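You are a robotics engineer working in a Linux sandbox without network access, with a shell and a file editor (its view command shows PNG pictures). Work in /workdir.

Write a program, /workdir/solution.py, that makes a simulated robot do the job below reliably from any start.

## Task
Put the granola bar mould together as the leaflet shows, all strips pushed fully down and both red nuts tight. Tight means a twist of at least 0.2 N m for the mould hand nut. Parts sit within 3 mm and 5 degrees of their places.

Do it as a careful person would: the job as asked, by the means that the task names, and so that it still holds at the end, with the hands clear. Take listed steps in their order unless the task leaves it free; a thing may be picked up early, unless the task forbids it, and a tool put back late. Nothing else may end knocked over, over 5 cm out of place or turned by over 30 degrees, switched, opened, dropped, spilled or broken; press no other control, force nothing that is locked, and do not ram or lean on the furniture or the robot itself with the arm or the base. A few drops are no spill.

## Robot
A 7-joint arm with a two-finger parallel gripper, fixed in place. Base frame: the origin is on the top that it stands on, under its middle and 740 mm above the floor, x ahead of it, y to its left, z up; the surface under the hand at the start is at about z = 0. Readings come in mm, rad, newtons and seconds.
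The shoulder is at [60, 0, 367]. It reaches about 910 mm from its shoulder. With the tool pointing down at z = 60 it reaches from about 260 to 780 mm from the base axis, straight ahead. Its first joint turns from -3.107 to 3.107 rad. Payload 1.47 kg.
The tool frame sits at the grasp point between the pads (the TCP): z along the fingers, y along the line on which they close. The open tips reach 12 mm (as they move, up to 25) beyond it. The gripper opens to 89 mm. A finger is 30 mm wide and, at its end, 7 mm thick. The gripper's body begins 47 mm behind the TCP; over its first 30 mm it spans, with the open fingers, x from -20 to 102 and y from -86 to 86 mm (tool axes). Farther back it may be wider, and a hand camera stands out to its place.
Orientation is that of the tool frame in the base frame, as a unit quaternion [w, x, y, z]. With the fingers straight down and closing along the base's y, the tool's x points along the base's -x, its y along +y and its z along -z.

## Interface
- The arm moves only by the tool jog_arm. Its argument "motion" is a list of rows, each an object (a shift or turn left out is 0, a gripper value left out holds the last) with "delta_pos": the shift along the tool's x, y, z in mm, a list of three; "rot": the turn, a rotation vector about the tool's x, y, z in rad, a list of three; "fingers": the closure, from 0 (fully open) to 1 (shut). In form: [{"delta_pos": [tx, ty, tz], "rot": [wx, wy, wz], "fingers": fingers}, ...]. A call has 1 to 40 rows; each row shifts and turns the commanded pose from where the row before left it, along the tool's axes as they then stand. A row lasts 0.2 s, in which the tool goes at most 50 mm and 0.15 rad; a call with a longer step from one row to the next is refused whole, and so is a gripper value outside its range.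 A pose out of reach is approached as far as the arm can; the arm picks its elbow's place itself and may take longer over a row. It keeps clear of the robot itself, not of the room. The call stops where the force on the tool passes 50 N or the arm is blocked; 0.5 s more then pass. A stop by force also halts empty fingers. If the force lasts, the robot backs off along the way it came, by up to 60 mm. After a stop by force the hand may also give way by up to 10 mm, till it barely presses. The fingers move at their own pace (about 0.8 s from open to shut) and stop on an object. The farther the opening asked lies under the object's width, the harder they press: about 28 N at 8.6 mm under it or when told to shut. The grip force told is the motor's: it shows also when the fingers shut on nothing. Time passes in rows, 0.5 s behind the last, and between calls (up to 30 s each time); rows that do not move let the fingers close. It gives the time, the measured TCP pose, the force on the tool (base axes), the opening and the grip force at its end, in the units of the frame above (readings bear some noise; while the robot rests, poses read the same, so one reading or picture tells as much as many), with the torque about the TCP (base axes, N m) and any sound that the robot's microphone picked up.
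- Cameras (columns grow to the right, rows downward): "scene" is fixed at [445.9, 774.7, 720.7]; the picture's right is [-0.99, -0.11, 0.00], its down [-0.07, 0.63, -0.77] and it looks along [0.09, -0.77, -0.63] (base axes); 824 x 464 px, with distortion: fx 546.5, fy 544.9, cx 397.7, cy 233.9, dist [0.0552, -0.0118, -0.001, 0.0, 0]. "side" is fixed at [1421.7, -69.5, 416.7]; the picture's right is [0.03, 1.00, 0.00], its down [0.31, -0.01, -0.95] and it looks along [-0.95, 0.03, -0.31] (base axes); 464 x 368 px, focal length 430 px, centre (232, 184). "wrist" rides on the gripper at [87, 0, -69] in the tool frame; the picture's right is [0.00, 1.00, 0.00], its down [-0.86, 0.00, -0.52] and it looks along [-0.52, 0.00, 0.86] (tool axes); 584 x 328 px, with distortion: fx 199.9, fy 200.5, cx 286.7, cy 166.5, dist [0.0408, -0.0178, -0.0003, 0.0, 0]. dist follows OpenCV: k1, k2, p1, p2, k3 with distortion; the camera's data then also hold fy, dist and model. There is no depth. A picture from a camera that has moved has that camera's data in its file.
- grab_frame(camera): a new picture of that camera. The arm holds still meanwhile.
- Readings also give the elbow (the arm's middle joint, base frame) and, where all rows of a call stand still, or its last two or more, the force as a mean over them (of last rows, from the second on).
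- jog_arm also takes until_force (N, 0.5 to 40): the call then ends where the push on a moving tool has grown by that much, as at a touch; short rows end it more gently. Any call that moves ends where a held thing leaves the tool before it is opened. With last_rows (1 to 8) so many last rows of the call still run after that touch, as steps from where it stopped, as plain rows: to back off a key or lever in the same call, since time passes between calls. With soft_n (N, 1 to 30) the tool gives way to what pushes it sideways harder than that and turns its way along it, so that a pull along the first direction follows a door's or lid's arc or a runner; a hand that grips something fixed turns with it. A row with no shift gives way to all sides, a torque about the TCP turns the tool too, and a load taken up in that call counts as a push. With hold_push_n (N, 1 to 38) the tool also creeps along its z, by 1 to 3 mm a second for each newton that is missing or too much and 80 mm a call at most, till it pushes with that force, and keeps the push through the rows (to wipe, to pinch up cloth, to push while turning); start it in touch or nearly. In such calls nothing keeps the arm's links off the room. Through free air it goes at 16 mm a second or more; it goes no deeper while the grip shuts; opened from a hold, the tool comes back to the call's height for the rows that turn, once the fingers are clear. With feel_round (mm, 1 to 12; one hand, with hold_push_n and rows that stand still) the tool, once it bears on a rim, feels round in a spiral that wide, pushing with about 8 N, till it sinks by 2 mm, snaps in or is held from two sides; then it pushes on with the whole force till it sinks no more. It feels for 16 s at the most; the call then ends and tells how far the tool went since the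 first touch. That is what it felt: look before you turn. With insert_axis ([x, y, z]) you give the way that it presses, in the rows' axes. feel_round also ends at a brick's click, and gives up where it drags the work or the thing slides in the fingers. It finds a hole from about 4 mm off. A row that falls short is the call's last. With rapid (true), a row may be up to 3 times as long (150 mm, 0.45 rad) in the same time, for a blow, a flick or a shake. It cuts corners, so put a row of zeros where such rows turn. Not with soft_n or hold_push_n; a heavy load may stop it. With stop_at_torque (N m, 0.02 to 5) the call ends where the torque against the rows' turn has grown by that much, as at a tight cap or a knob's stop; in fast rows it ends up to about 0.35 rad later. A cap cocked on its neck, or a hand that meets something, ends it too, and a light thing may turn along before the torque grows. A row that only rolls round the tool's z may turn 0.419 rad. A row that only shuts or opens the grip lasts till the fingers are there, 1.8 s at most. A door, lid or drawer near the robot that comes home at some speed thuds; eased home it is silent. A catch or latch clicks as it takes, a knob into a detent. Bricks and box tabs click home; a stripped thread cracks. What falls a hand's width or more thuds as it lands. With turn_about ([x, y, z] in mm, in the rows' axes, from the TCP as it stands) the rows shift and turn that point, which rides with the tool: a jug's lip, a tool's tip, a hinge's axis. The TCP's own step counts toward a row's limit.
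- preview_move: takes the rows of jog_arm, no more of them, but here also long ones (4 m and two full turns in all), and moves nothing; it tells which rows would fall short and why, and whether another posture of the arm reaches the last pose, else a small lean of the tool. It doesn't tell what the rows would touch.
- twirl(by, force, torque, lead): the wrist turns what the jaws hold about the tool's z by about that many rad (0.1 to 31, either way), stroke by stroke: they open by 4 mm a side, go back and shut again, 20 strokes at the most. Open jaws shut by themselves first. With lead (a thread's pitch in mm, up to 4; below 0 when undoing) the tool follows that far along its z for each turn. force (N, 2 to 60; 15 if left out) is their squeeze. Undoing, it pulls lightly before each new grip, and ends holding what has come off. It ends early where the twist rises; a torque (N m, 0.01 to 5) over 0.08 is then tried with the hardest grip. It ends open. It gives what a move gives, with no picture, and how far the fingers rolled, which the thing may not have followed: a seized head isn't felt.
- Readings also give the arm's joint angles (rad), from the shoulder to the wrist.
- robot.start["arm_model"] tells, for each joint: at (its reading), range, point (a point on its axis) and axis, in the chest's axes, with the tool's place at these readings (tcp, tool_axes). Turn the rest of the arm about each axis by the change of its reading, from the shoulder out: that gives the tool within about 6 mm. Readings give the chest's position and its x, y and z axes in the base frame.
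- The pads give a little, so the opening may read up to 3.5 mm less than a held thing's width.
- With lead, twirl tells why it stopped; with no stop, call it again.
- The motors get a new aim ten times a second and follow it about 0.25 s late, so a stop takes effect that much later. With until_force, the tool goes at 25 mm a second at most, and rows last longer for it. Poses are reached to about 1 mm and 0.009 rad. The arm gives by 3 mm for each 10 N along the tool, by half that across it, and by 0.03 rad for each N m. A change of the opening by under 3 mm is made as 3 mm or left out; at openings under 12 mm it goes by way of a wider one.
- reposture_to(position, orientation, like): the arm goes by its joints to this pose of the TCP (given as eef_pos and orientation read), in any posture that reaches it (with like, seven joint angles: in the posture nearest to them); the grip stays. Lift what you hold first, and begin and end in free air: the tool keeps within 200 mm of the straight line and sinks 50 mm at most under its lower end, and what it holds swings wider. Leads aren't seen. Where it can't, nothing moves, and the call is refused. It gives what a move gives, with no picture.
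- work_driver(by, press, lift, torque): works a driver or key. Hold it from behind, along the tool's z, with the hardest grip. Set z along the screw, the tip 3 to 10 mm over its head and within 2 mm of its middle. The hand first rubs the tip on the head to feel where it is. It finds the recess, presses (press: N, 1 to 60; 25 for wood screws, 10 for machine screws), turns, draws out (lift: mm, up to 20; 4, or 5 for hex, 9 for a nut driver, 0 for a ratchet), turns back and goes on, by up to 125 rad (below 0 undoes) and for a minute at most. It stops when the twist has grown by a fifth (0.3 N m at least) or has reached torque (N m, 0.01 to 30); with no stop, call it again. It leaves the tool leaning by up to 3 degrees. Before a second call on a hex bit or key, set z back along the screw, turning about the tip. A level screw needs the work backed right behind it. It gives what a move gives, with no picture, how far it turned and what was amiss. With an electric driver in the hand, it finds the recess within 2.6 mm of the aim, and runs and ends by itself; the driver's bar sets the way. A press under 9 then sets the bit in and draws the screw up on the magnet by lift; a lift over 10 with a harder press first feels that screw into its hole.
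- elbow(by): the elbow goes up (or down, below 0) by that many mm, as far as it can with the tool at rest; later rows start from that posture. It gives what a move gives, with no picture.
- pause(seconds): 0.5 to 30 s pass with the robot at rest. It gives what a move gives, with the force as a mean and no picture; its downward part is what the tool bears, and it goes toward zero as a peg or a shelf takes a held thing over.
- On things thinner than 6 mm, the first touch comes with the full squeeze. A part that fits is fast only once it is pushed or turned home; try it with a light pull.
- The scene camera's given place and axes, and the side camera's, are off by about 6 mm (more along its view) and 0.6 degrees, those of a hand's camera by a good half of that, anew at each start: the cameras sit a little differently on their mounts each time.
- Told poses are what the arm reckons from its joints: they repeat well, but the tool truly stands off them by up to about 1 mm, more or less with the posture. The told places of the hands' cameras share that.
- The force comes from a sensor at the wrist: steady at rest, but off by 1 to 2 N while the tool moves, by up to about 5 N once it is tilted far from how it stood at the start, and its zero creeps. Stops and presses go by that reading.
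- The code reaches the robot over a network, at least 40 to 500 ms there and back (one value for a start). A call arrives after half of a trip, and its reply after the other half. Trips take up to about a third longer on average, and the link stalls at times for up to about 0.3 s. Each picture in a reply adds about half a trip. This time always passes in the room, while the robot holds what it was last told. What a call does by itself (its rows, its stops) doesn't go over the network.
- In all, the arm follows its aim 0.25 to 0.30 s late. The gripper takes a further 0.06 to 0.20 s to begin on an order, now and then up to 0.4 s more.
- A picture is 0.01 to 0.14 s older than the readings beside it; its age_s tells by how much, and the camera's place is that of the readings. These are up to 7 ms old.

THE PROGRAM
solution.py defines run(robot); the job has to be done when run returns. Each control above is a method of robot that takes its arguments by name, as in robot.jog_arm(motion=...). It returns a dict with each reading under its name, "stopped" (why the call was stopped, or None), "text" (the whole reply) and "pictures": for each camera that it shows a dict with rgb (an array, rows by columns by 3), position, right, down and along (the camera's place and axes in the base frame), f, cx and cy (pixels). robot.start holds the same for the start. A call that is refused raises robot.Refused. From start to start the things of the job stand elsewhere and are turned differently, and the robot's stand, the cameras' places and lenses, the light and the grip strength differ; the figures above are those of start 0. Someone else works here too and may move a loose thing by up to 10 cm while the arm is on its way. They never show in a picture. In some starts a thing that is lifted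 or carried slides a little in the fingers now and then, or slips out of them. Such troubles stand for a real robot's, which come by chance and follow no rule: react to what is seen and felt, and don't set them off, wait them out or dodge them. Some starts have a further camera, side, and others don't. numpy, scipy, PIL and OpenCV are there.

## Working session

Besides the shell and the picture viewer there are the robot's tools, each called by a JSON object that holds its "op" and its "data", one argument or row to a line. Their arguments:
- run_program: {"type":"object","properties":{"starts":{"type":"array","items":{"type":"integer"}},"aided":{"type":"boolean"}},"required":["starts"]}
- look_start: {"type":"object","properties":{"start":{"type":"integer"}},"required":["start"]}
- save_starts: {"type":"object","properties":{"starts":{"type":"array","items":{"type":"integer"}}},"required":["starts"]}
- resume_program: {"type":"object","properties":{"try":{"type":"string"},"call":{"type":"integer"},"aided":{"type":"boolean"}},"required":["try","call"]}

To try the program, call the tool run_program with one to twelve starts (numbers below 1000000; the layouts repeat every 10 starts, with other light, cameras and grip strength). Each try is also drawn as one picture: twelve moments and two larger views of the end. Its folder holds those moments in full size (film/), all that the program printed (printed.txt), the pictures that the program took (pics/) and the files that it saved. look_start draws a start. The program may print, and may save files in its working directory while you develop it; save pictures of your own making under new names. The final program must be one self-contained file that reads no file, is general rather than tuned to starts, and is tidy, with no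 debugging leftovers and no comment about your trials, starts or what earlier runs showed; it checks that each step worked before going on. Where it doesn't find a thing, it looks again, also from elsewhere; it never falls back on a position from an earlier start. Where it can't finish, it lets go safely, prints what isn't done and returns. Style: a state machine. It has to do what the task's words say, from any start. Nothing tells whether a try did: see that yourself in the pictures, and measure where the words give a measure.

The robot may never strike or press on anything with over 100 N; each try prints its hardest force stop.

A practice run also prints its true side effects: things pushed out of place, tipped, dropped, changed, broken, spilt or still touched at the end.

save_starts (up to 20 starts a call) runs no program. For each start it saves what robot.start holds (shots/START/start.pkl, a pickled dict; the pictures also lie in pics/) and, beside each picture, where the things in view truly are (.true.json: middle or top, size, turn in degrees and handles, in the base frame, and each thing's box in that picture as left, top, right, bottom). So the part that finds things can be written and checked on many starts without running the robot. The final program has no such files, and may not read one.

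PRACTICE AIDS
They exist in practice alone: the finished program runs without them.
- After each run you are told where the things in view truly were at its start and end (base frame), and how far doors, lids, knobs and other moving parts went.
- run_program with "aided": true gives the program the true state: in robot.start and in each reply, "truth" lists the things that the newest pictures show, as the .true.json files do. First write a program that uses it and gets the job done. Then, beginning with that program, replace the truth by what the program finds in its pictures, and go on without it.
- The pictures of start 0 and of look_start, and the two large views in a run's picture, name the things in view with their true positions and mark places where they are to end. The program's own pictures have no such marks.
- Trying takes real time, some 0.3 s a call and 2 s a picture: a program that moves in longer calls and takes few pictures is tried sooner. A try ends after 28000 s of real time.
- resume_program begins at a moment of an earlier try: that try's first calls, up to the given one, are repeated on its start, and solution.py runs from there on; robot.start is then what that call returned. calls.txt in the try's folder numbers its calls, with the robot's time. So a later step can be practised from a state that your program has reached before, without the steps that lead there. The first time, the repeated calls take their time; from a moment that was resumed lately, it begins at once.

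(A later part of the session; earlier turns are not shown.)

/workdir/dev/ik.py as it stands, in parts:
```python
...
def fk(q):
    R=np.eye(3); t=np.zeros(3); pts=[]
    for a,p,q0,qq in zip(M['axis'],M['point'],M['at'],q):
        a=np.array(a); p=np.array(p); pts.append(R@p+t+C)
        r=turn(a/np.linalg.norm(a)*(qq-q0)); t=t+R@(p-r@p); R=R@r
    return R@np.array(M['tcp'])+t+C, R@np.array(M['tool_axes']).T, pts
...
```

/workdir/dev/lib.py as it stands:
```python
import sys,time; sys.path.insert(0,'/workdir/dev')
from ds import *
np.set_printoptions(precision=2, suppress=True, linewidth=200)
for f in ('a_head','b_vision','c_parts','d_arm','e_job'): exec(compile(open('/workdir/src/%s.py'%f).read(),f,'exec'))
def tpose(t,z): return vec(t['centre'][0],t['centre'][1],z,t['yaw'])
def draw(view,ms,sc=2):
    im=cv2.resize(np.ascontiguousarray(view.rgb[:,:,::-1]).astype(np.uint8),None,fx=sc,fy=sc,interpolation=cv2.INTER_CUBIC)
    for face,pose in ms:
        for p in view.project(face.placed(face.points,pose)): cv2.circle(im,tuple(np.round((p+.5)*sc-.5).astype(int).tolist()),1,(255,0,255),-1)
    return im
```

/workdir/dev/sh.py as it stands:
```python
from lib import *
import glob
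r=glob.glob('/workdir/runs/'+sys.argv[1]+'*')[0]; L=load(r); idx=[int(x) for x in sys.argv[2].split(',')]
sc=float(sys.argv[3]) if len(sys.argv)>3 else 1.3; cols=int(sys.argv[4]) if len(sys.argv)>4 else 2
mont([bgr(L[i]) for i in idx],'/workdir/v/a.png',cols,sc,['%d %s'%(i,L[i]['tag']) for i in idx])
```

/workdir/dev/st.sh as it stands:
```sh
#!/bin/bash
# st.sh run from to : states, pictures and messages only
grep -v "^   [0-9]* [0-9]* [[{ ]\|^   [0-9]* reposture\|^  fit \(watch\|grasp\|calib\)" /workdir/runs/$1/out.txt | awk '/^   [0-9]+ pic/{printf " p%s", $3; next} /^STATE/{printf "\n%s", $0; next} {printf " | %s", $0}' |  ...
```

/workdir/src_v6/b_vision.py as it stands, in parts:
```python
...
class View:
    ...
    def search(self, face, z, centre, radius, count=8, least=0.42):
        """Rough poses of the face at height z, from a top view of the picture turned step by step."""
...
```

```bash
cd /workdir; dev/st.sh 043_start55 | tail -45 | cut -c1-150 | head -22; awk '/FORCED DROP nut/{f=1} f' runs/043_start55/out.txt | cut -c1-185 | sed -n 1,62p
```

```text
90: CARRY pressing plate call 625 
91: SEAT pressing plate call 625 
92: CHECK pressing plate call 633 | pressing plate is in place
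93: SEEK clamp bar call 639 p98
94: AIM clamp bar call 644 [239.67 100.44 23.2 139.56] p99
95: GRASP clamp bar call 647 [239.1 100.29 23.51 139.5 ] p100
96: CARRY clamp bar call 655 p101
97: SEAT clamp bar call 658 
98: CHECK clamp bar call 665 | clamp bar is in place
99: SEEK nut call 671 p102
100: AIM nut call 676 [351.72 278.1 23.44 0. ] p103
101: GRASP nut call 679 [352.07 277.92 24.04 0. ] p104
102: CARRY nut call 686 p105
103: SEAT nut call 689 
104: SCREW nut call 695 | nut turned with 0.43 N m
105: CHECK nut call 769 | nut is in place
106: SEEK nut call 775 p106
107: AIM nut call 781 [420.1 219.87 23.44 0. ] p107
108: GRASP nut call 784 [420.37 219.19 24. 0. ] p108
109: CARRY nut call 791 | FORCED DROP nut [420.3 219.3 131. ] | nut: slipped out of the fingers in CARRY
110: SEEK nut call 795 p109
111: STUDY_NUT nut call 800 [247.88 42.9 13.4 45. ] p110 p111
FORCED DROP nut [420.3 219.3 131. ]
   795 3  [420.2, 219.1, 156.1] F [-0.2, 0.3, 0.9] Tz -0.04 w 36.1 t 1576.8 J [ 45  12 -14 133   2  41   3]  
nut: slipped out of the fingers in CARRY
STATE SEEK nut call 795 
   796 1  [419.9, 218.8, 179.7] F [0.6, 0.1, 0.6] Tz -0.05 w 36.1 t 1578.0 J [ 45   8 -14 133   1  45   3]  
   797 1  [420.1, 219.0, 180.0] F [0.4, 0.2, 0.5] Tz -0.04 w 88.8 t 1579.7 J [ 45   8 -14 133   1  45   3]  
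   798 4  [420.6, 219.1, 279.3] F [-0.2, 0.4, 0.2] Tz -0.05 w 88.8 t 1581.4 J [ 45  -2 -13 126  -2  61   5]  
   799 6  [376.6, 195.5, 338.9] F [-0.2, 0.5, 0.8] Tz -0.06 w 88.8 t 1583.5 J [ 44 -35 -11 152 -12  43  14]  
   800 pic 109
STATE STUDY_NUT nut call 800 [247.88  42.9   13.4   45.  ]
   801 1  [376.7, 195.5, 338.9] F [-0.2, 0.4, 0.8] Tz -0.06 w 88.8 t 1585.2 J [ 44 -35 -11 152 -12  43  14]  
   802 13  [255.3, -43.6, 179.6] F [0.0, 0.2, 1.2] Tz -0.03 w 88.8 t 1588.7 J [ 22 -59 -49 177 -47  61 -76]  
   803 4  [254.8, -44.2, 279.8] F [-0.1, 0.5, 0.8] Tz -0.04 w 88.8 t 1590.4 J [ 27 -70 -33 166 -31  82 -76]  
   804 reposture_to  [254.9, -44.7, 279.8] F [0.1, 0.4, 0.7] Tz -0.03 w 88.8 t 1592.3 J [ -12  -59   -1  168   -1   72 -107]  
   805 5  [254.7, -43.6, 170.6] F [0.1, 0.3, 0.6] Tz -0.03 w 88.8 t 1594.2 J [ -11  -45   -2  181   -2   43 -106]  
   806 pic 110
   807 1  [255.5, -43.7, 180.2] F [0.2, 0.2, 0.5] Tz -0.03 w 88.8 t 1595.9 J [ -11  -47   -2  180   -2   47 -106]  
   808 3  [257.9, -42.1, 180.1] F [0.0, 0.0, 0.6] Tz -0.04 w 88.8 t 1597.4 J [ -11  -46   -2  180   -2   46 -106]  
   809 4  [257.4, -42.7, 134.8] F [0.2, 0.3, 1.0] Tz -0.03 w 88.8 t 1599.2 J [  8 -34 -34 181 -35  33 -86]  
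   810 pic 111
STATE TIP_NUT nut call 810 [249.93  44.86  13.4  125.43]
   811 1  [257.6, -42.7, 134.9] F [0.4, 0.6, 1.4] Tz -0.03 w 42.1 t 1601.3 J [  8 -34 -34 181 -35  33 -86]  
   812 2  [257.9, -41.7, 180.0] F [0.2, 0.2, 0.6] Tz -0.04 w 42.1 t 1602.6 J [  8 -50 -30 179 -30  51 -87]  
   813 9  [244.6, 52.2, 179.8] F [0.5, 0.0, 0.9] Tz -0.07 w 42.1 t 1605.3 J [ 59 -56 -31 181 -52  65 -56]  
   814 4  [244.7, 52.9, 279.9] F [0.7, 0.3, 1.3] Tz -0.09 w 42.1 t 1607.0 J [ 64 -68 -19 169 -37  87 -62]  
   815 reposture_to  [244.5, 52.4, 280.1] F [0.5, 0.4, 1.2] Tz -0.08 w 42.1 t 1608.5 J [ 46 -65  -5 171 -25  79 -75]  
   816 7  [243.8, 53.1, 100.3] F [0.0, 0.2, 0.8] Tz -0.05 w 42.1 t 1611.4 J [ 85 -38 -73 178 -88  54 -31]  
   817 40 {'until_force': 4} [243.9, 53.4, 38.3] F [0.3, 0.8, 1.9] Tz -0.09 w 42.1 t 1618.9 J [ 123  -36 -114  171 -109   53  -12] stopped in row 33: the force on the tool changed by as
   818 1  [243.9, 53.5, 39.3] F [0.6, 0.6, 0.7] Tz -0.09 w 42.1 t 1620.0 J [ 122  -36 -114  171 -109   53  -12]  
   819 1  [243.9, 53.5, 39.3] F [0.3, 0.6, 2.0] Tz -0.08 w 26.9 t 1621.5 J [ 122  -36 -114  171 -109   53  -12]  
   820 2  [243.3, 54.4, 61.4] F [0.2, 0.1, 0.6] Tz -0.06 w 26.9 t 1622.9 J [ 111  -30 -100  174 -101   48  -17]  
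   821 4  [242.7, 53.1, 179.7] F [0.1, 0.6, 1.0] Tz -0.06 w 26.9 t 1624.9 J [ 74 -67 -48 180 -63  80 -47]  
   822 13  [423.4, 192.3, 180.9] F [-0.6, -0.2, 0.6] Tz -0.12 w 26.9 t 1628.9 J [109 -81 -99 129 -38  59 -80] stopped in row 13: the arm was blocked (forearm on something outside); the 
   823 4  [423.3, 192.0, 279.8] F [-0.9, 0.1, 0.4] Tz -0.12 w 26.9 t 1630.7 J [107 -77 -86 128 -29  67 -75]  
   824 reposture_to  [426.7, 206.6, 280.4] F [-0.8, -0.1, 0.5] Tz -0.12 w 26.9 t 1634.5 J [ -13   10   19  125   48   78 -136]  
   825 8  [427.4, 207.8, 56.4] F [-0.6, -0.5, 0.3] Tz -0.12 w 26.9 t 1637.0 J [ -10   43   17  120   49   55 -154]  
   826 39 {'until_force': 3} [428.1, 207.7, 32.4] F [-0.5, -0.4, 0.9] Tz -0.1 w 26.9 t 1641.7 J [ -10   47   17  118   49   54 -155] stopped in row 19: the force on the tool changed by 
   827 1  [428.0, 207.8, 33.1] F [-0.4, -0.4, 0.3] Tz -0.09 w 26.9 t 1642.8 J [ -10   47   17  118   49   54 -155]  
   828 1  [428.0, 207.8, 33.1] F [-0.3, -0.5, 0.5] Tz -0.09 w 35.6 t 1644.1 J [ -10   47   17  118   49   54 -155]  
   829 6  [426.8, 207.1, 73.7] F [-0.7, -0.2, 0.6] Tz -0.11 w 35.6 t 1646.2 J [ -10   40   18  122   48   56 -152]  
STATE STUDY_NUT nut call 829 [420.41 219.11  23.4   27.66]
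   830 4  [427.1, 207.2, 180.3] F [-0.7, 0.2, 0.4] Tz -0.1 w 35.6 t 1648.0 J [ -13   23   20  126   48   66 -144]  
   831 1  [427.4, 207.2, 179.8] F [-0.4, 0.1, 0.5] Tz -0.07 w 88.8 t 1649.7 J [ -13   23   20  126   48   66 -144]  
   832 26  [336.3, 245.6, 180.5] F [0.6, 0.4, 0.9] Tz -0.04 w 88.8 t 1655.8 J [-37 -19  81 147  30  40  37]  
   833 3  [337.0, 245.6, 169.7] F [0.3, 0.0, 0.9] Tz -0.03 w 88.8 t 1657.3 J [-42 -18  86 147  30  38  37]  
   834 pic 112
   835 1  [336.9, 245.2, 180.2] F [0.3, 0.3, 1.3] Tz -0.04 w 88.8 t 1659.0 J [-38 -19  81 147  31  40  36]  
   836 3  [338.5, 248.4, 180.0] F [0.0, 0.0, 0.9] Tz -0.03 w 88.8 t 1660.5 J [-39 -19  83 147  30  40  36]  
   837 4  [338.2, 248.0, 134.9] F [0.3, 0.1, 1.4] Tz -0.03 w 88.8 t 1662.2 J [-63 -17 109 147  33  31  34]  
   838 pic 113
   839 1  [338.2, 248.0, 134.9] F [0.3, 0.1, 1.4] Tz -0.04 w 42.1 t 1664.5 J [-63 -17 109 147  33  31  34]  
   840 2  [338.6, 248.5, 179.9] F [0.2, 0.5, 1.0] Tz -0.04 w 42.1 t 1665.9 J [-37 -16  81 147  26  39  39]  
   841 5  [424.5, 221.0, 179.9] F [0.3, 0.2, 1.1] Tz -0.05 w 42.1 t 1667.8 J [-79 -17 111 136  25  41  30]  
   842 4  [424.9, 220.6, 99.7] F [0.6, 0.3, 1.1] Tz -0.03 w 42.1 t 1669.5 J [-95 -30 130 135  44  33  17]  
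   843 40 {'until_force': 4} [425.5, 220.7, 34.7] F [0.4, -0.1, 2.0] Tz -0.05 w 42.1 t 1677.4 J [-105  -39  143  131   57   27    8] stopped in row 35: the force on the tool changed by 
   844 1  [425.2, 221.2, 36.4] F [0.3, 0.3, 0.9] Tz -0.04 w 42.1 t 1678.5 J [-105  -39  143  131   56   27    8]  
   845 2  [424.9, 220.8, 49.2] F [0.5, -0.2, 1.1] Tz -0.05 w 42.1 t 1679.8 J [-103  -37  140  132   54   28   10]  
   846 1  [425.0, 221.1, 49.2] F [0.5, -0.2, 1.2] Tz -0.05 w 0.0 t 1681.6 J [-103  -37  140  132   54   28   10]  
   847 1  [425.0, 221.0, 49.1] F [0.5, -0.2, 1.1] Tz -0.04 w 42.3 t 1683.3 J [-103  -37  140  132   54   28   10]  
   848 3  [425.0, 220.9, 73.8] F [0.8, 0.5, 1.2] Tz -0.04 w 42.3 t 1684.8 J [-99 -34 135 134  50  31  13]  
STUDY_NUT: the fingers did not shut on the nut
STATE SEEK nut call 848 
```

```bash
cd /workdir; awk '/clamp bar: slipped/{f=1} f' runs/043_start37/out.txt | cut -c1-175 | sed -n 1,48p; dev/st.sh 043_start54 | grep -A22 "FORCED DROP end" | sed 's/\[0\.[0-9]*, [0-9., ]*\]//' | cut -c1-300
```

```text
clamp bar: slipped out of the fingers in GRASP
STATE SEEK clamp bar call 443 
   444 5  [219.1, 87.3, 56.5] F [0.1, 0.6, -0.3] Tz 0.01 w 0.0 t 838.9 J [  91  -59 -108  175 -105   58  125] stopped in row 1: the held thing left the tool; the commanded pos
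   445 5  [219.1, 87.0, 179.8] F [0.2, 0.6, -0.3] Tz 0.0 w 0.0 t 840.6 J [ 69 -78 -58 179 -58  78 108]  
   446 1  [219.2, 87.7, 180.7] F [0.0, 0.7, -0.2] Tz 0.01 w 88.8 t 842.3 J [ 70 -77 -58 179 -58  78 108]  
   447 4  [219.5, 87.6, 280.1] F [0.3, 0.7, -0.3] Tz 0.0 w 88.8 t 843.8 J [ 78 -82 -38 167 -37  93 109]  
   448 13  [316.1, 125.5, 340.3] F [-0.6, 0.1, 0.7] Tz -0.01 w 88.8 t 847.1 J [ 96 -87 -41 158 -60  93  57]  
   449 reposture_to  [315.9, 125.9, 340.2] F [-0.4, 0.1, 0.6] Tz -0.01 w 88.8 t 849.5 J [ 26 -58   1 164  -1  54   5]  
   450 pic 66
STATE AIM clamp bar call 450 [197.17 105.39  21.   140.69]
   451 13  [220.3, 87.7, 180.8] F [0.1, 0.4, -0.3] Tz 0.01 w 88.8 t 855.7 J [ 71 -80 -60 178 -60  80 109]  
   452 4  [220.2, 87.3, 280.0] F [0.4, 0.5, -0.2] Tz 0.0 w 88.8 t 857.2 J [ 80 -84 -39 166 -39  94 110]  
   453 reposture_to  [220.0, 87.8, 280.1] F [-0.2, 0.6, -0.1] Tz 0.01 w 88.8 t 859.1 J [ 28 -65   1 170   1  76  67]  
   454 6  [219.7, 87.5, 125.5] F [0.3, 0.7, -0.4] Tz 0.01 w 88.8 t 861.9 J [ 72 -68 -79 180 -79  68 111]  
   455 pic 67
STATE GRASP clamp bar call 455 [197.16 105.65  24.01 140.78]
   456 1  [219.7, 87.5, 125.4] F [0.2, 0.4, -0.5] Tz 0.01 w 42.4 t 863.4 J [ 72 -68 -79 180 -79  68 111]  
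   457 1  [214.1, 92.2, 125.3] F [0.2, 0.5, -0.1] Tz 0.01 w 42.4 t 864.4 J [ 73 -68 -78 181 -78  67 113]  
GRASP: the arm fell short of its aim (out of reach)
STATE SEEK clamp bar call 457 
   458 2  [214.5, 92.2, 180.1] F [0.2, 0.8, -0.3] Tz 0.0 w 42.4 t 865.7 J [ 74 -84 -62 179 -62  85 112]  
   459 1  [214.5, 92.2, 179.8] F [0.2, 0.5, -0.6] Tz 0.0 w 88.8 t 867.2 J [ 74 -84 -62 179 -62  84 112]  
   460 4  [214.3, 91.8, 279.6] F [0.0, 0.4, -0.4] Tz 0.0 w 88.8 t 868.8 J [ 84 -87 -39 167 -40  97 115]  
   461 13  [301.0, 160.1, 339.4] F [-0.4, 0.1, 0.6] Tz -0.01 w 88.8 t 872.1 J [107 -89 -42 157 -62  96  60]  
   462 reposture_to  [300.2, 159.9, 339.6] F [-0.4, 0.0, 0.6] Tz 0.0 w 88.8 t 874.3 J [ 36 -57  -1 164  -5  54  10]  
   463 pic 68
STATE AIM clamp bar call 463 [197.05 105.27  21.6  140.78]
   464 13  [219.6, 88.3, 179.9] F [0.1, 0.5, 0.1] Tz 0.01 w 88.8 t 880.5 J [ 74 -85 -63 178 -63  86 112]  
   465 4  [219.5, 87.3, 280.1] F [0.4, 0.5, -0.2] Tz 0.01 w 88.8 t 882.0 J [ 84 -87 -40 166 -41  98 114]  
   466 reposture_to  [220.0, 87.3, 280.4] F [0.1, 0.4, -0.3] Tz 0.01 w 88.8 t 884.0 J [ 28 -65   1 170   1  76  67]  
   467 6  [219.3, 88.0, 125.8] F [0.2, 0.6, -0.2] Tz 0.0 w 88.8 t 886.7 J [ 71 -64 -76 180 -76  64 111]  
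   468 pic 69
STATE GRASP clamp bar call 468 [197.21 105.79  23.73 140.78]
   469 1  [219.3, 88.0, 125.7] F [0.1, 0.7, -0.4] Tz 0.0 w 42.0 t 888.4 J [ 71 -64 -76 180 -76  64 111]  
   470 2  [216.8, 90.1, 125.7] F [0.0, 0.5, -0.1] Tz 0.0 w 42.0 t 889.3 J [ 72 -64 -76 181 -76  64 112]  
GRASP: the arm fell short of its aim (out of reach)
STATE SEEK clamp bar call 470 
   471 2  [216.9, 90.0, 180.2] F [0.4, 0.8, -0.5] Tz 0.01 w 42.0 t 890.7 J [ 72 -81 -60 179 -60  82 110]  
   472 1  [216.7, 89.7, 179.6] F [0.0, 0.4, 0.0] Tz 0.0 w 88.8 t 892.2 J [ 72 -81 -60 179 -60  81 110]  
   473 4  [216.7, 89.7, 279.9] F [0.1, 0.6, -0.2] Tz 0.0 w 88.8 t 893.8 J [ 81 -85 -39 167 -39  95 112]  
   474 13  [300.2, 160.1, 339.1] F [-0.5, 0.0, 0.6] Tz -0.01 w 88.8 t 897.1 J [104 -87 -42 157 -60  93  58]  
   475 reposture_to  [300.0, 160.5, 339.6] F [-0.5, 0.0, 0.6] Tz -0.01 w 88.8 t 899.3 J [ 37 -57  -1 164  -4  53  10]  
   476 pic 70
STATE AIM clamp bar call 476 [196.78 104.72  19.35 140.78]
   477 13  [219.4, 86.4, 179.8] F [0.0, 0.9, -0.7] Tz 0.0 w 88.8 t 905.5 J [ 74 -85 -63 178 -63  87 111]  
   478 4  [218.5, 85.7, 280.2] F [0.1, 0.4, -0.7] Tz 0.0 w 88.8 t 907.0 J [ 84 -87 -40 166 -41  98 114]  
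   479 reposture_to  [219.7, 86.5, 280.4] F [-0.1, 0.7, -0.2] Tz 0.01 w 88.8 t 908.9 J [ 28 -66   1 170   1  76  67]  
   480 6  [219.3, 87.4, 123.2] F [0.1, 0.5, -0.2] Tz 0.01 w 88.8 t 911.8 J [ 72 -68 -79 180 -80  68 112]  
25: CARRY end wall call 134 | FORCED DROP end wall [ 756.2 -139.5 179.4] | end wall: slipped out of the fingers in CARRY
26: SEEK end wall call 138 p24
27: INSPECT end wall call 142 [ 778.47 -129.08 13.5 150.26] p25 p26 p27 p28 | box [ 777.07 -128.97 16.54] [-30.49 2.2 -16.05 0.67]  | nb [[463, -75, 250, 150, 135], [736, -206, 132, 8, 137], [757, -183, 132, 5, 137]] places [0, -58, 12, 58, -12]
28: RETRIEVE end wall call 157 | RETRIEVE: the fingers did not shut on the end wall
29: INSPECT end wall call 178 [ 777.07 -128.97 31.54 -30.49] p29 p30 p31 p32 | box [ 791.66 -110.47 7.02] [-40.47 -0.33 -9.43 0.36]  | nb [[463, -75, 250, 150, 135], [736, -211, 132, 8, 139], [756, -188, 132, 5, 139]] places [-58, 12, 58, -12, 0]
30: RETRIEVE end wall call 194 | RETRIEVE: the fingers did not shut on the end wall
31: INSPECT end wall call 202 [ 791.66 -110.47 22.02 -40.47] p33 p34 p35 p36 | box [ 791.36 -110.11 5.35] [-40.89 1.47 13.24 0.5 ]  | nb [[463, -75, 250, 150, 135], [736, -211, 132, 8, 139], [756, -188, 132, 5, 139]] places [12, 58, -12, 0, -58]
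32: RETRIEVE end wall call 219 | RETRIEVE: the fingers did not shut on the end wall
33: INSPECT end wall call 227 [ 791.36 -110.11 20.35 -40.89] p37 p38 p39 p40 | box [ 791.46 -110.49 6.45] [-40.54 0.82 9.57 0.48]  | nb [[463, -75, 250, 150, 135], [736, -211, 132, 8, 139], [756, -188, 132, 5, 139]] places [58, -12, 0, -58, 12]
34: RETRIEVE end wall call 243 | RETRIEVE: the fingers did not shut on the end wall
35: INSPECT end wall call 251 [ 791.46 -110.49 21.45 -40.54] p41 p42 p43 p44 | box [ 791.56 -110.49 6.78] [-40.47 -0.05 8.36 0.44]  | nb [[463, -75, 250, 150, 135], [736, -211, 132, 8, 139], [756, -187, 132, 5, 139]] places [-12, 0, -58, 12, 58]
36: RETRIEVE end wall call 267 | RETRIEVE: the fingers did not shut on the end wall
37: INSPECT end wall call 292 [ 791.56 -110.49 21.78 -40.47] p45 p46 p47 p48 | box [ 793.94 -106.79 6.49] [-40.2 0.91 9.26 0.47]  | nb [[463, -75, 250, 150, 135], [755, -190, 132, 5, 139]] places [0, -58, 12, 58, -12]
38: RETRIEVE end wall call 309 
39: LAY_FLAT end wall call 316 
40: INSPECT end wall call 323 [548.79 10.96 13.5 -45.01] p49 p50 p51 p52 p53 | box [541. 6.72 7.27] [-46.4 1.19 9.73 0.35]  | nb [[463, -74, 250, 150, 135]] places [0, 12, -12, -58, 58]
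41: RETRIEVE end wall call 339 
42: FLIP end wall call 347 p54
43: STAND end wall call 355 
44: AIM end wall call 365 [548.74 11.05 29.5 134.99] p55
45: GRASP end wall call 367 [548.55 11.69 28.81 135.12] p56
46: CARRY end wall call 374 p57
47: SEAT end wall call 377 
```

```bash
cd /workdir/dev; python3 sh.py 043_start55 111,113,115,116 1.2 2; cp ../v/a.png ../v/a1.png; python3 sh.py 043_start54 29,33 1.2 2; python3 -c "
import cv2,numpy as np
cv2.imwrite('/workdir/v/a.png', np.vstack([cv2.imread('/workdir/v/a1.png'),cv2.imread('/workdir/v/a.png')]))"; cd ..;  awk '/^STATE RETRIEVE end wall call (194|219)/{f=1} /^STATE INSP/{f=0} f' runs/043_start54/out.txt | cut -c1-150; grep -h "blocked" runs/04[23]*/out.txt | cut -c1-220; cat dev/ik.py | head -40
```

```text
STATE RETRIEVE end wall call 194 
   195 1  [698.0, -180.4, 200.0] F [0.5, -0.7, 0.1] Tz 0.01 w 42.8 t 324.8 J [-8 34 -8 99 -3 28 19]  
   196 3  [745.1, -71.7, 200.0] F [0.9, -0.6, -0.1] Tz 0.0 w 42.8 t 325.9 J [-1 48 -7 69  1 58 35]  
   197 5  [745.7, -70.9, 80.4] F [0.4, -0.6, 0.1] Tz 0.01 w 42.8 t 327.6 J [-1 59 -6 70  2 46 35]  
   198 38 {'until_force': 4} [745.1, -70.2, 36.2] F [0.3, -0.7, 0.6] Tz 0.0 w 43.2 t 334.5 J [-1 64 -6 68  2 43 36] stopped in row 32: the force on th
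   199 1  [745.2, -69.8, 37.3] F [0.5, -0.3, -0.1] Tz 0.0 w 42.8 t 335.3 J [-1 64 -6 69  2 43 36]  
   200 1  [745.1, -69.9, 37.3] F [0.4, -0.1, -0.6] Tz 0.0 w 0.0 t 336.6 J [-1 64 -6 69  2 43 36]  
   201 5  [744.6, -70.1, 44.9] F [0.7, 0.0, -0.2] Tz -0.01 w 0.0 t 338.1 J [-1 63 -6 69  2 43 36]  
   202 1  [744.6, -70.1, 44.8] F [0.5, -0.4, -0.3] Tz -0.01 w 42.4 t 339.4 J [-1 63 -6 69  2 43 36]  
RETRIEVE: the fingers did not shut on the end wall
STATE RETRIEVE end wall call 219 
   220 1  [703.9, -147.1, 170.1] F [0.8, -0.7, -0.2] Tz 0.0 w 43.2 t 359.3 J [  1  38 -14  98  -4  28  35]  
   221 3  [794.6, -112.6, 169.8] F [0.3, -0.2, 0.4] Tz 0.0 w 43.2 t 360.5 J [  0  56 -11  64  -2  46  37]  
   222 5  [794.9, -112.7, 82.7] F [0.8, -0.3, -0.3] Tz 0.0 w 43.2 t 362.1 J [  0  65 -11  63  -1  38  38]  
   223 38 {'until_force': 4} [794.1, -111.7, 38.4] F [0.6, -0.1, 0.8] Tz -0.01 w 43.2 t 369.3 J [  0  71 -11  59  -1  36  39] stopped in row 33: the f
   224 1  [794.0, -111.7, 39.4] F [0.7, -0.3, -0.2] Tz 0.0 w 43.2 t 370.1 J [  0  71 -11  60  -1  36  39]  
   225 1  [793.7, -111.7, 39.4] F [0.1, -0.1, -0.3] Tz 0.0 w 0.0 t 371.5 J [  0  71 -11  60  -1  36  39]  
   226 5  [793.4, -111.6, 46.5] F [0.5, -0.3, -0.3] Tz -0.01 w 0.0 t 373.1 J [  0  69 -11  61  -1  36  39]  
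   227 1  [793.4, -111.6, 46.3] F [0.4, -0.3, 0.0] Tz 0.01 w 43.6 t 374.5 J [  0  70 -11  61  -1  36  39]  
RETRIEVE: the fingers did not shut on the end wall
   822 13  [423.4, 192.3, 180.9] F [-0.6, -0.2, 0.6] Tz -0.12 w 26.9 t 1628.9 J [109 -81 -99 129 -38  59 -80] stopped in row 13: the arm was blocked (forearm on something outside); the  
from lib import *
import pickle,glob
s=pickle.load(open(glob.glob('../shots/*/start.pkl')[0],'rb')); M=s['arm_model']; C=vec(0,0,367)
def fk(q):
    R=np.eye(3); t=np.zeros(3); pts=[]
    for a,p,q0,qq in zip(M['axis'],M['point'],M['at'],q):
        a=np.array(a); p=np.array(p); pts.append(R@p+t+C)
        r=turn(a/np.linalg.norm(a)*(qq-q0)); t=t+R@(p-r@p); R=R@r
    return R@np.array(M['tcp'])+t+C, R@np.array(M['tool_axes']).T, pts
def ik(place,axes,like):
    def f(q):
        p,R,_=fk(q); return np.r_[(p-place),rotvec(R.T@axes)*300,(q-like)*3]
    r=least_squares(f,like); return r.x,np.abs(r.fun[:6]).max()
if __name__=='__main__':
  for place in (vec(545,7,280),vec(600,-150,280)):
    for heading,roll in ((45,1),(225,-1)):
        q=np.radians([0,10,0,130,0,40,wrap(0-heading)])
        for L in (0,30,60,90,115):
            ax=hand_axes(heading,0,-roll*L)
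            q,e=ik(place,ax,q); print(place,heading,L,ax[:,2],np.degrees(q).round(),round(e,2),'wrist',fk(q)[2][4].round(),fk(q)[2][6].round(),'elbow',fk(q)[2][3].round())
```

View /workdir/v/a.png

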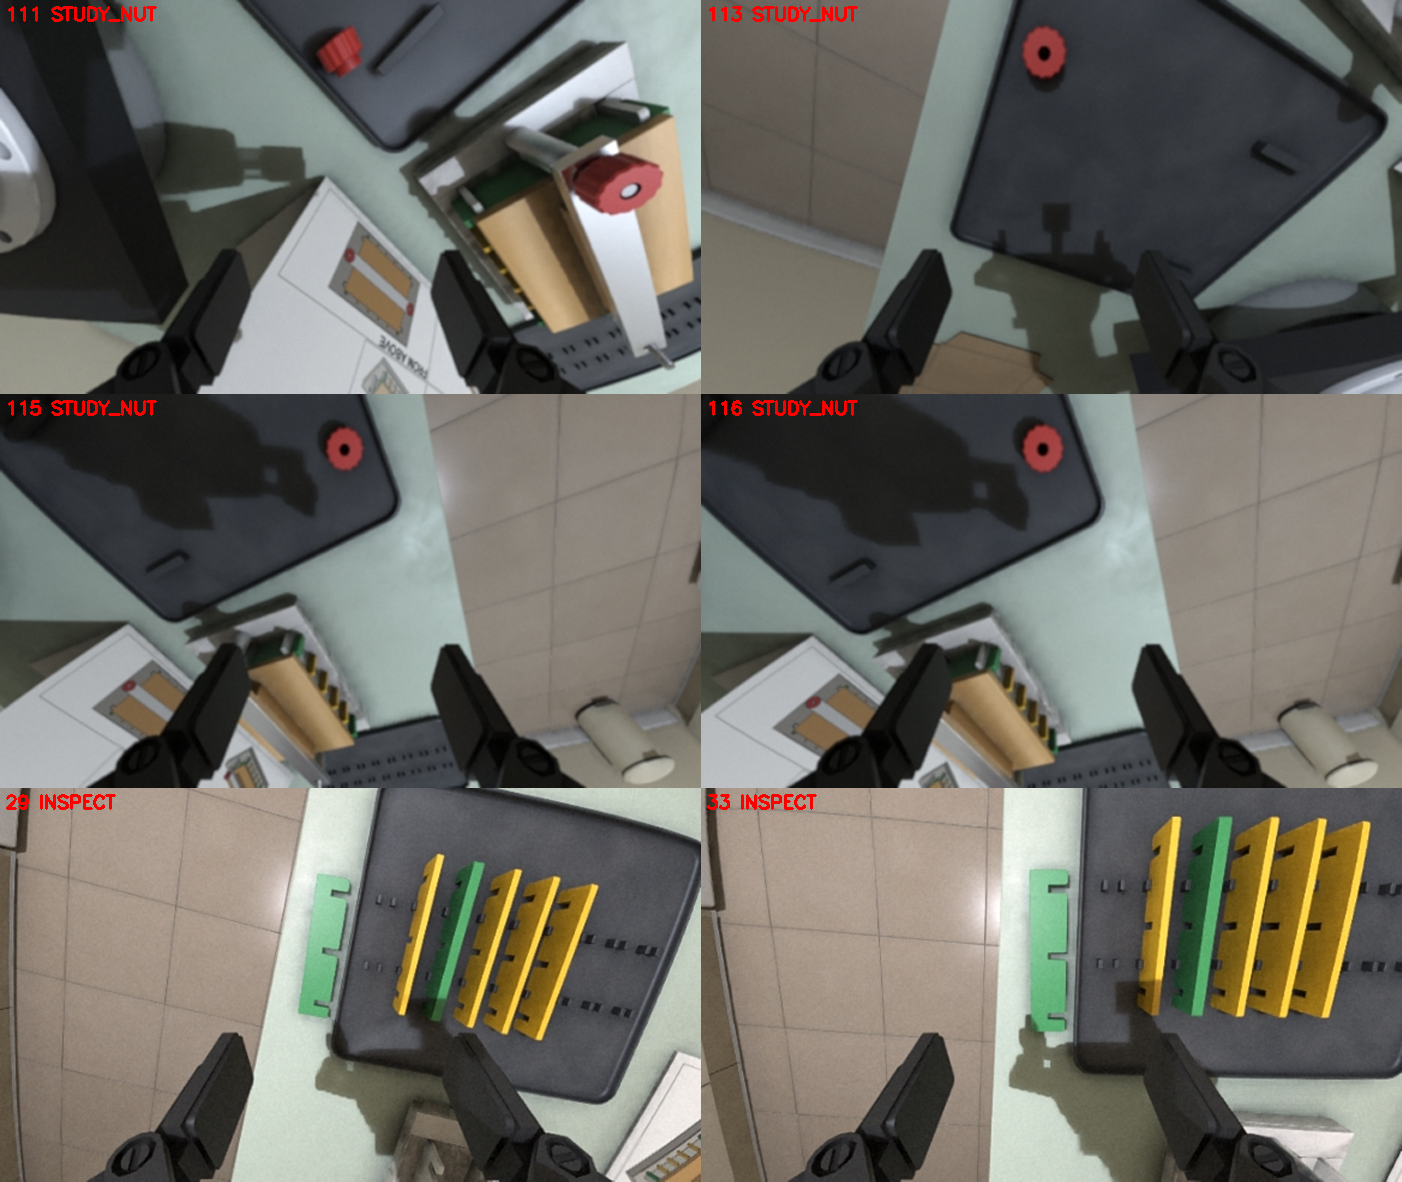

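```bash
cd /workdir/dev; cat > /tmp/e.py <<'EOF'
import sys; sys.path.insert(0,'/workdir/dev')
from ik import *
import re
q=np.radians([109,-81,-99,129,-38,59,-80]); p,R,pts=fk(q); print(p.round(), R[:,2]); print(np.array(pts).round())
# elbow extremes in the natural runs
for run in sorted(glob.glob('/workdir/runs/042*'))+sorted(glob.glob('/workdir/runs/043*')):
    st=''; worst={}
    for l in open(run+'/out.txt'):
        if l.startswith('STATE'): st=' '.join(l.split()[1:3])
        g=re.search(r'J \[([^\]]*)\]',l)
        if g:
            q=np.radians([float(x) for x in g.group(1).split()]); e=fk(q)[2][3]
            if e[2]<470: 
                if st not in worst or e[2]<worst[st][2]: worst[st]=e.round()
    print(run[-11:], {k:v.astype(int).tolist() for k,v in worst.items()}, sum('reposture' in l for l in open(run+'/out.txt')))
EOF
python3 /tmp/e.py; ls ../runs/043_start55/film | head -20; grep -n "^82[0-4]" ../runs/043_start55/calls.txt | cut -c1-200
```

```text
[428. 191. 183.] [-0.35  0.68 -0.64]
[[  60.    0.  367.]
 [  60.    0.  367.]
 [ 154. -274.  413.]
 [ 204. -258.  405.]
 [ 450.  -19.  332.]
 [ 450.  -19.  332.]
 [ 480.   89.  279.]]
042_start25 {'GRASP long': [325, -99, 459], 'GRASP end': [345, -43, 443], 'AIM end': [337, -43, 468], 'GRASP divider': [338, -68, 448]} 3
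042_start32 {'GRASP long': [331, -85, 456], 'GRASP end': [343, -43, 448], 'GRASP divider': [335, -74, 453], 'AIM clamp': [53, -288, 443], 'CARRY clamp': [82, -289, 435]} 4
042_start33 {'GRASP long': [325, -112, 444], 'AIM end': [343, -54, 443], 'GRASP end': [347, -49, 428], 'GRASP divider': [347, -44, 434], 'AIM divider': [337, -48, 464], 'AIM clamp': [5, -290, 405], 'GRASP clamp': [155, -275, 429], 'CARRY clamp': [86, -296, 391]} 5
042_start34 {'GRASP long': [321, -105, 464], 'GRASP end': [344, -47, 443], 'AIM end': [336, -50, 468], 'GRASP divider': [337, -71, 448], 'AIM clamp': [-1, -280, 448], 'CARRY clamp': [78, -283, 459]} 4
042_start35 {'GRASP long': [331, -84, 456], 'AIM end': [339, -41, 463], 'GRASP end': [347, -37, 439], 'GRASP divider': [341, -53, 448]} 2
042_start36 {'GRASP long': [321, -101, 469], 'AIM end': [342, -40, 454], 'GRASP end': [350, -30, 429], 'GRASP divider': [344, -44, 444], 'AIM clamp': [4, -281, 448], 'CARRY clamp': [78, -284, 454]} 4
043_start37 {'GRASP long': [323, -94, 469], 'GRASP end': [347, -32, 439], 'GRASP divider': [338, -64, 453], 'RETRIEVE divider': [321, -102, 468], 'AIM clamp': [36, -295, 399], 'SEEK clamp': [179, -269, 411], 'CARRY clamp': [87, -291, 426]} 15
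043_start38 {'GRASP end': [345, -38, 444], 'GRASP divider': [336, -69, 453], 'RETRIEVE divider': [347, -48, 428]} 3
043_start39 {'GRASP long': [320, -115, 455], 'AIM end': [333, -76, 459], 'GRASP end': [339, -74, 438], 'INSPECT end': [347, -14, 443], 'RETRIEVE end': [355, -34, 387], 'GRASP divider': [343, -52, 444], 'AIM clamp': [10, -290, 415], 'CARRY clamp': [78, -286, 449]} 4
043_start54 {'GRASP long': [331, -85, 456], 'AIM end': [338, -37, 468], 'GRASP end': [346, -32, 444], 'RETRIEVE end': [357, -18, 373], 'INSPECT end': [343, -14, 460], 'GRASP divider': [342, -51, 449], 'AIM clamp': [-11, -274, 459], 'CARRY clamp': [78, -281, 464]} 6
043_start55 {'GRASP long': [328, -96, 455], 'AIM end': [336, -47, 468], 'GRASP end': [346, -44, 438], 'GRASP divider': [341, -53, 448], 'SLIDE divider': [330, -92, 453], 'TIP_NUT nut': [204, -258, 405]} 9
00_0s.png
01_67s.png
02_122s.png
03_200s.png
04_316s.png
05_491s.png
06_765s.png
07_950s.png
08_1174s.png
09_1445s.png
10_1780s.png
11_2115s.png
820:820 1622.9 s jog_arm
821:821 1624.9 s jog_arm
822:822 1628.9 s jog_arm
823:823 1630.7 s jog_arm
824:824 1634.5 s reposture_to
```

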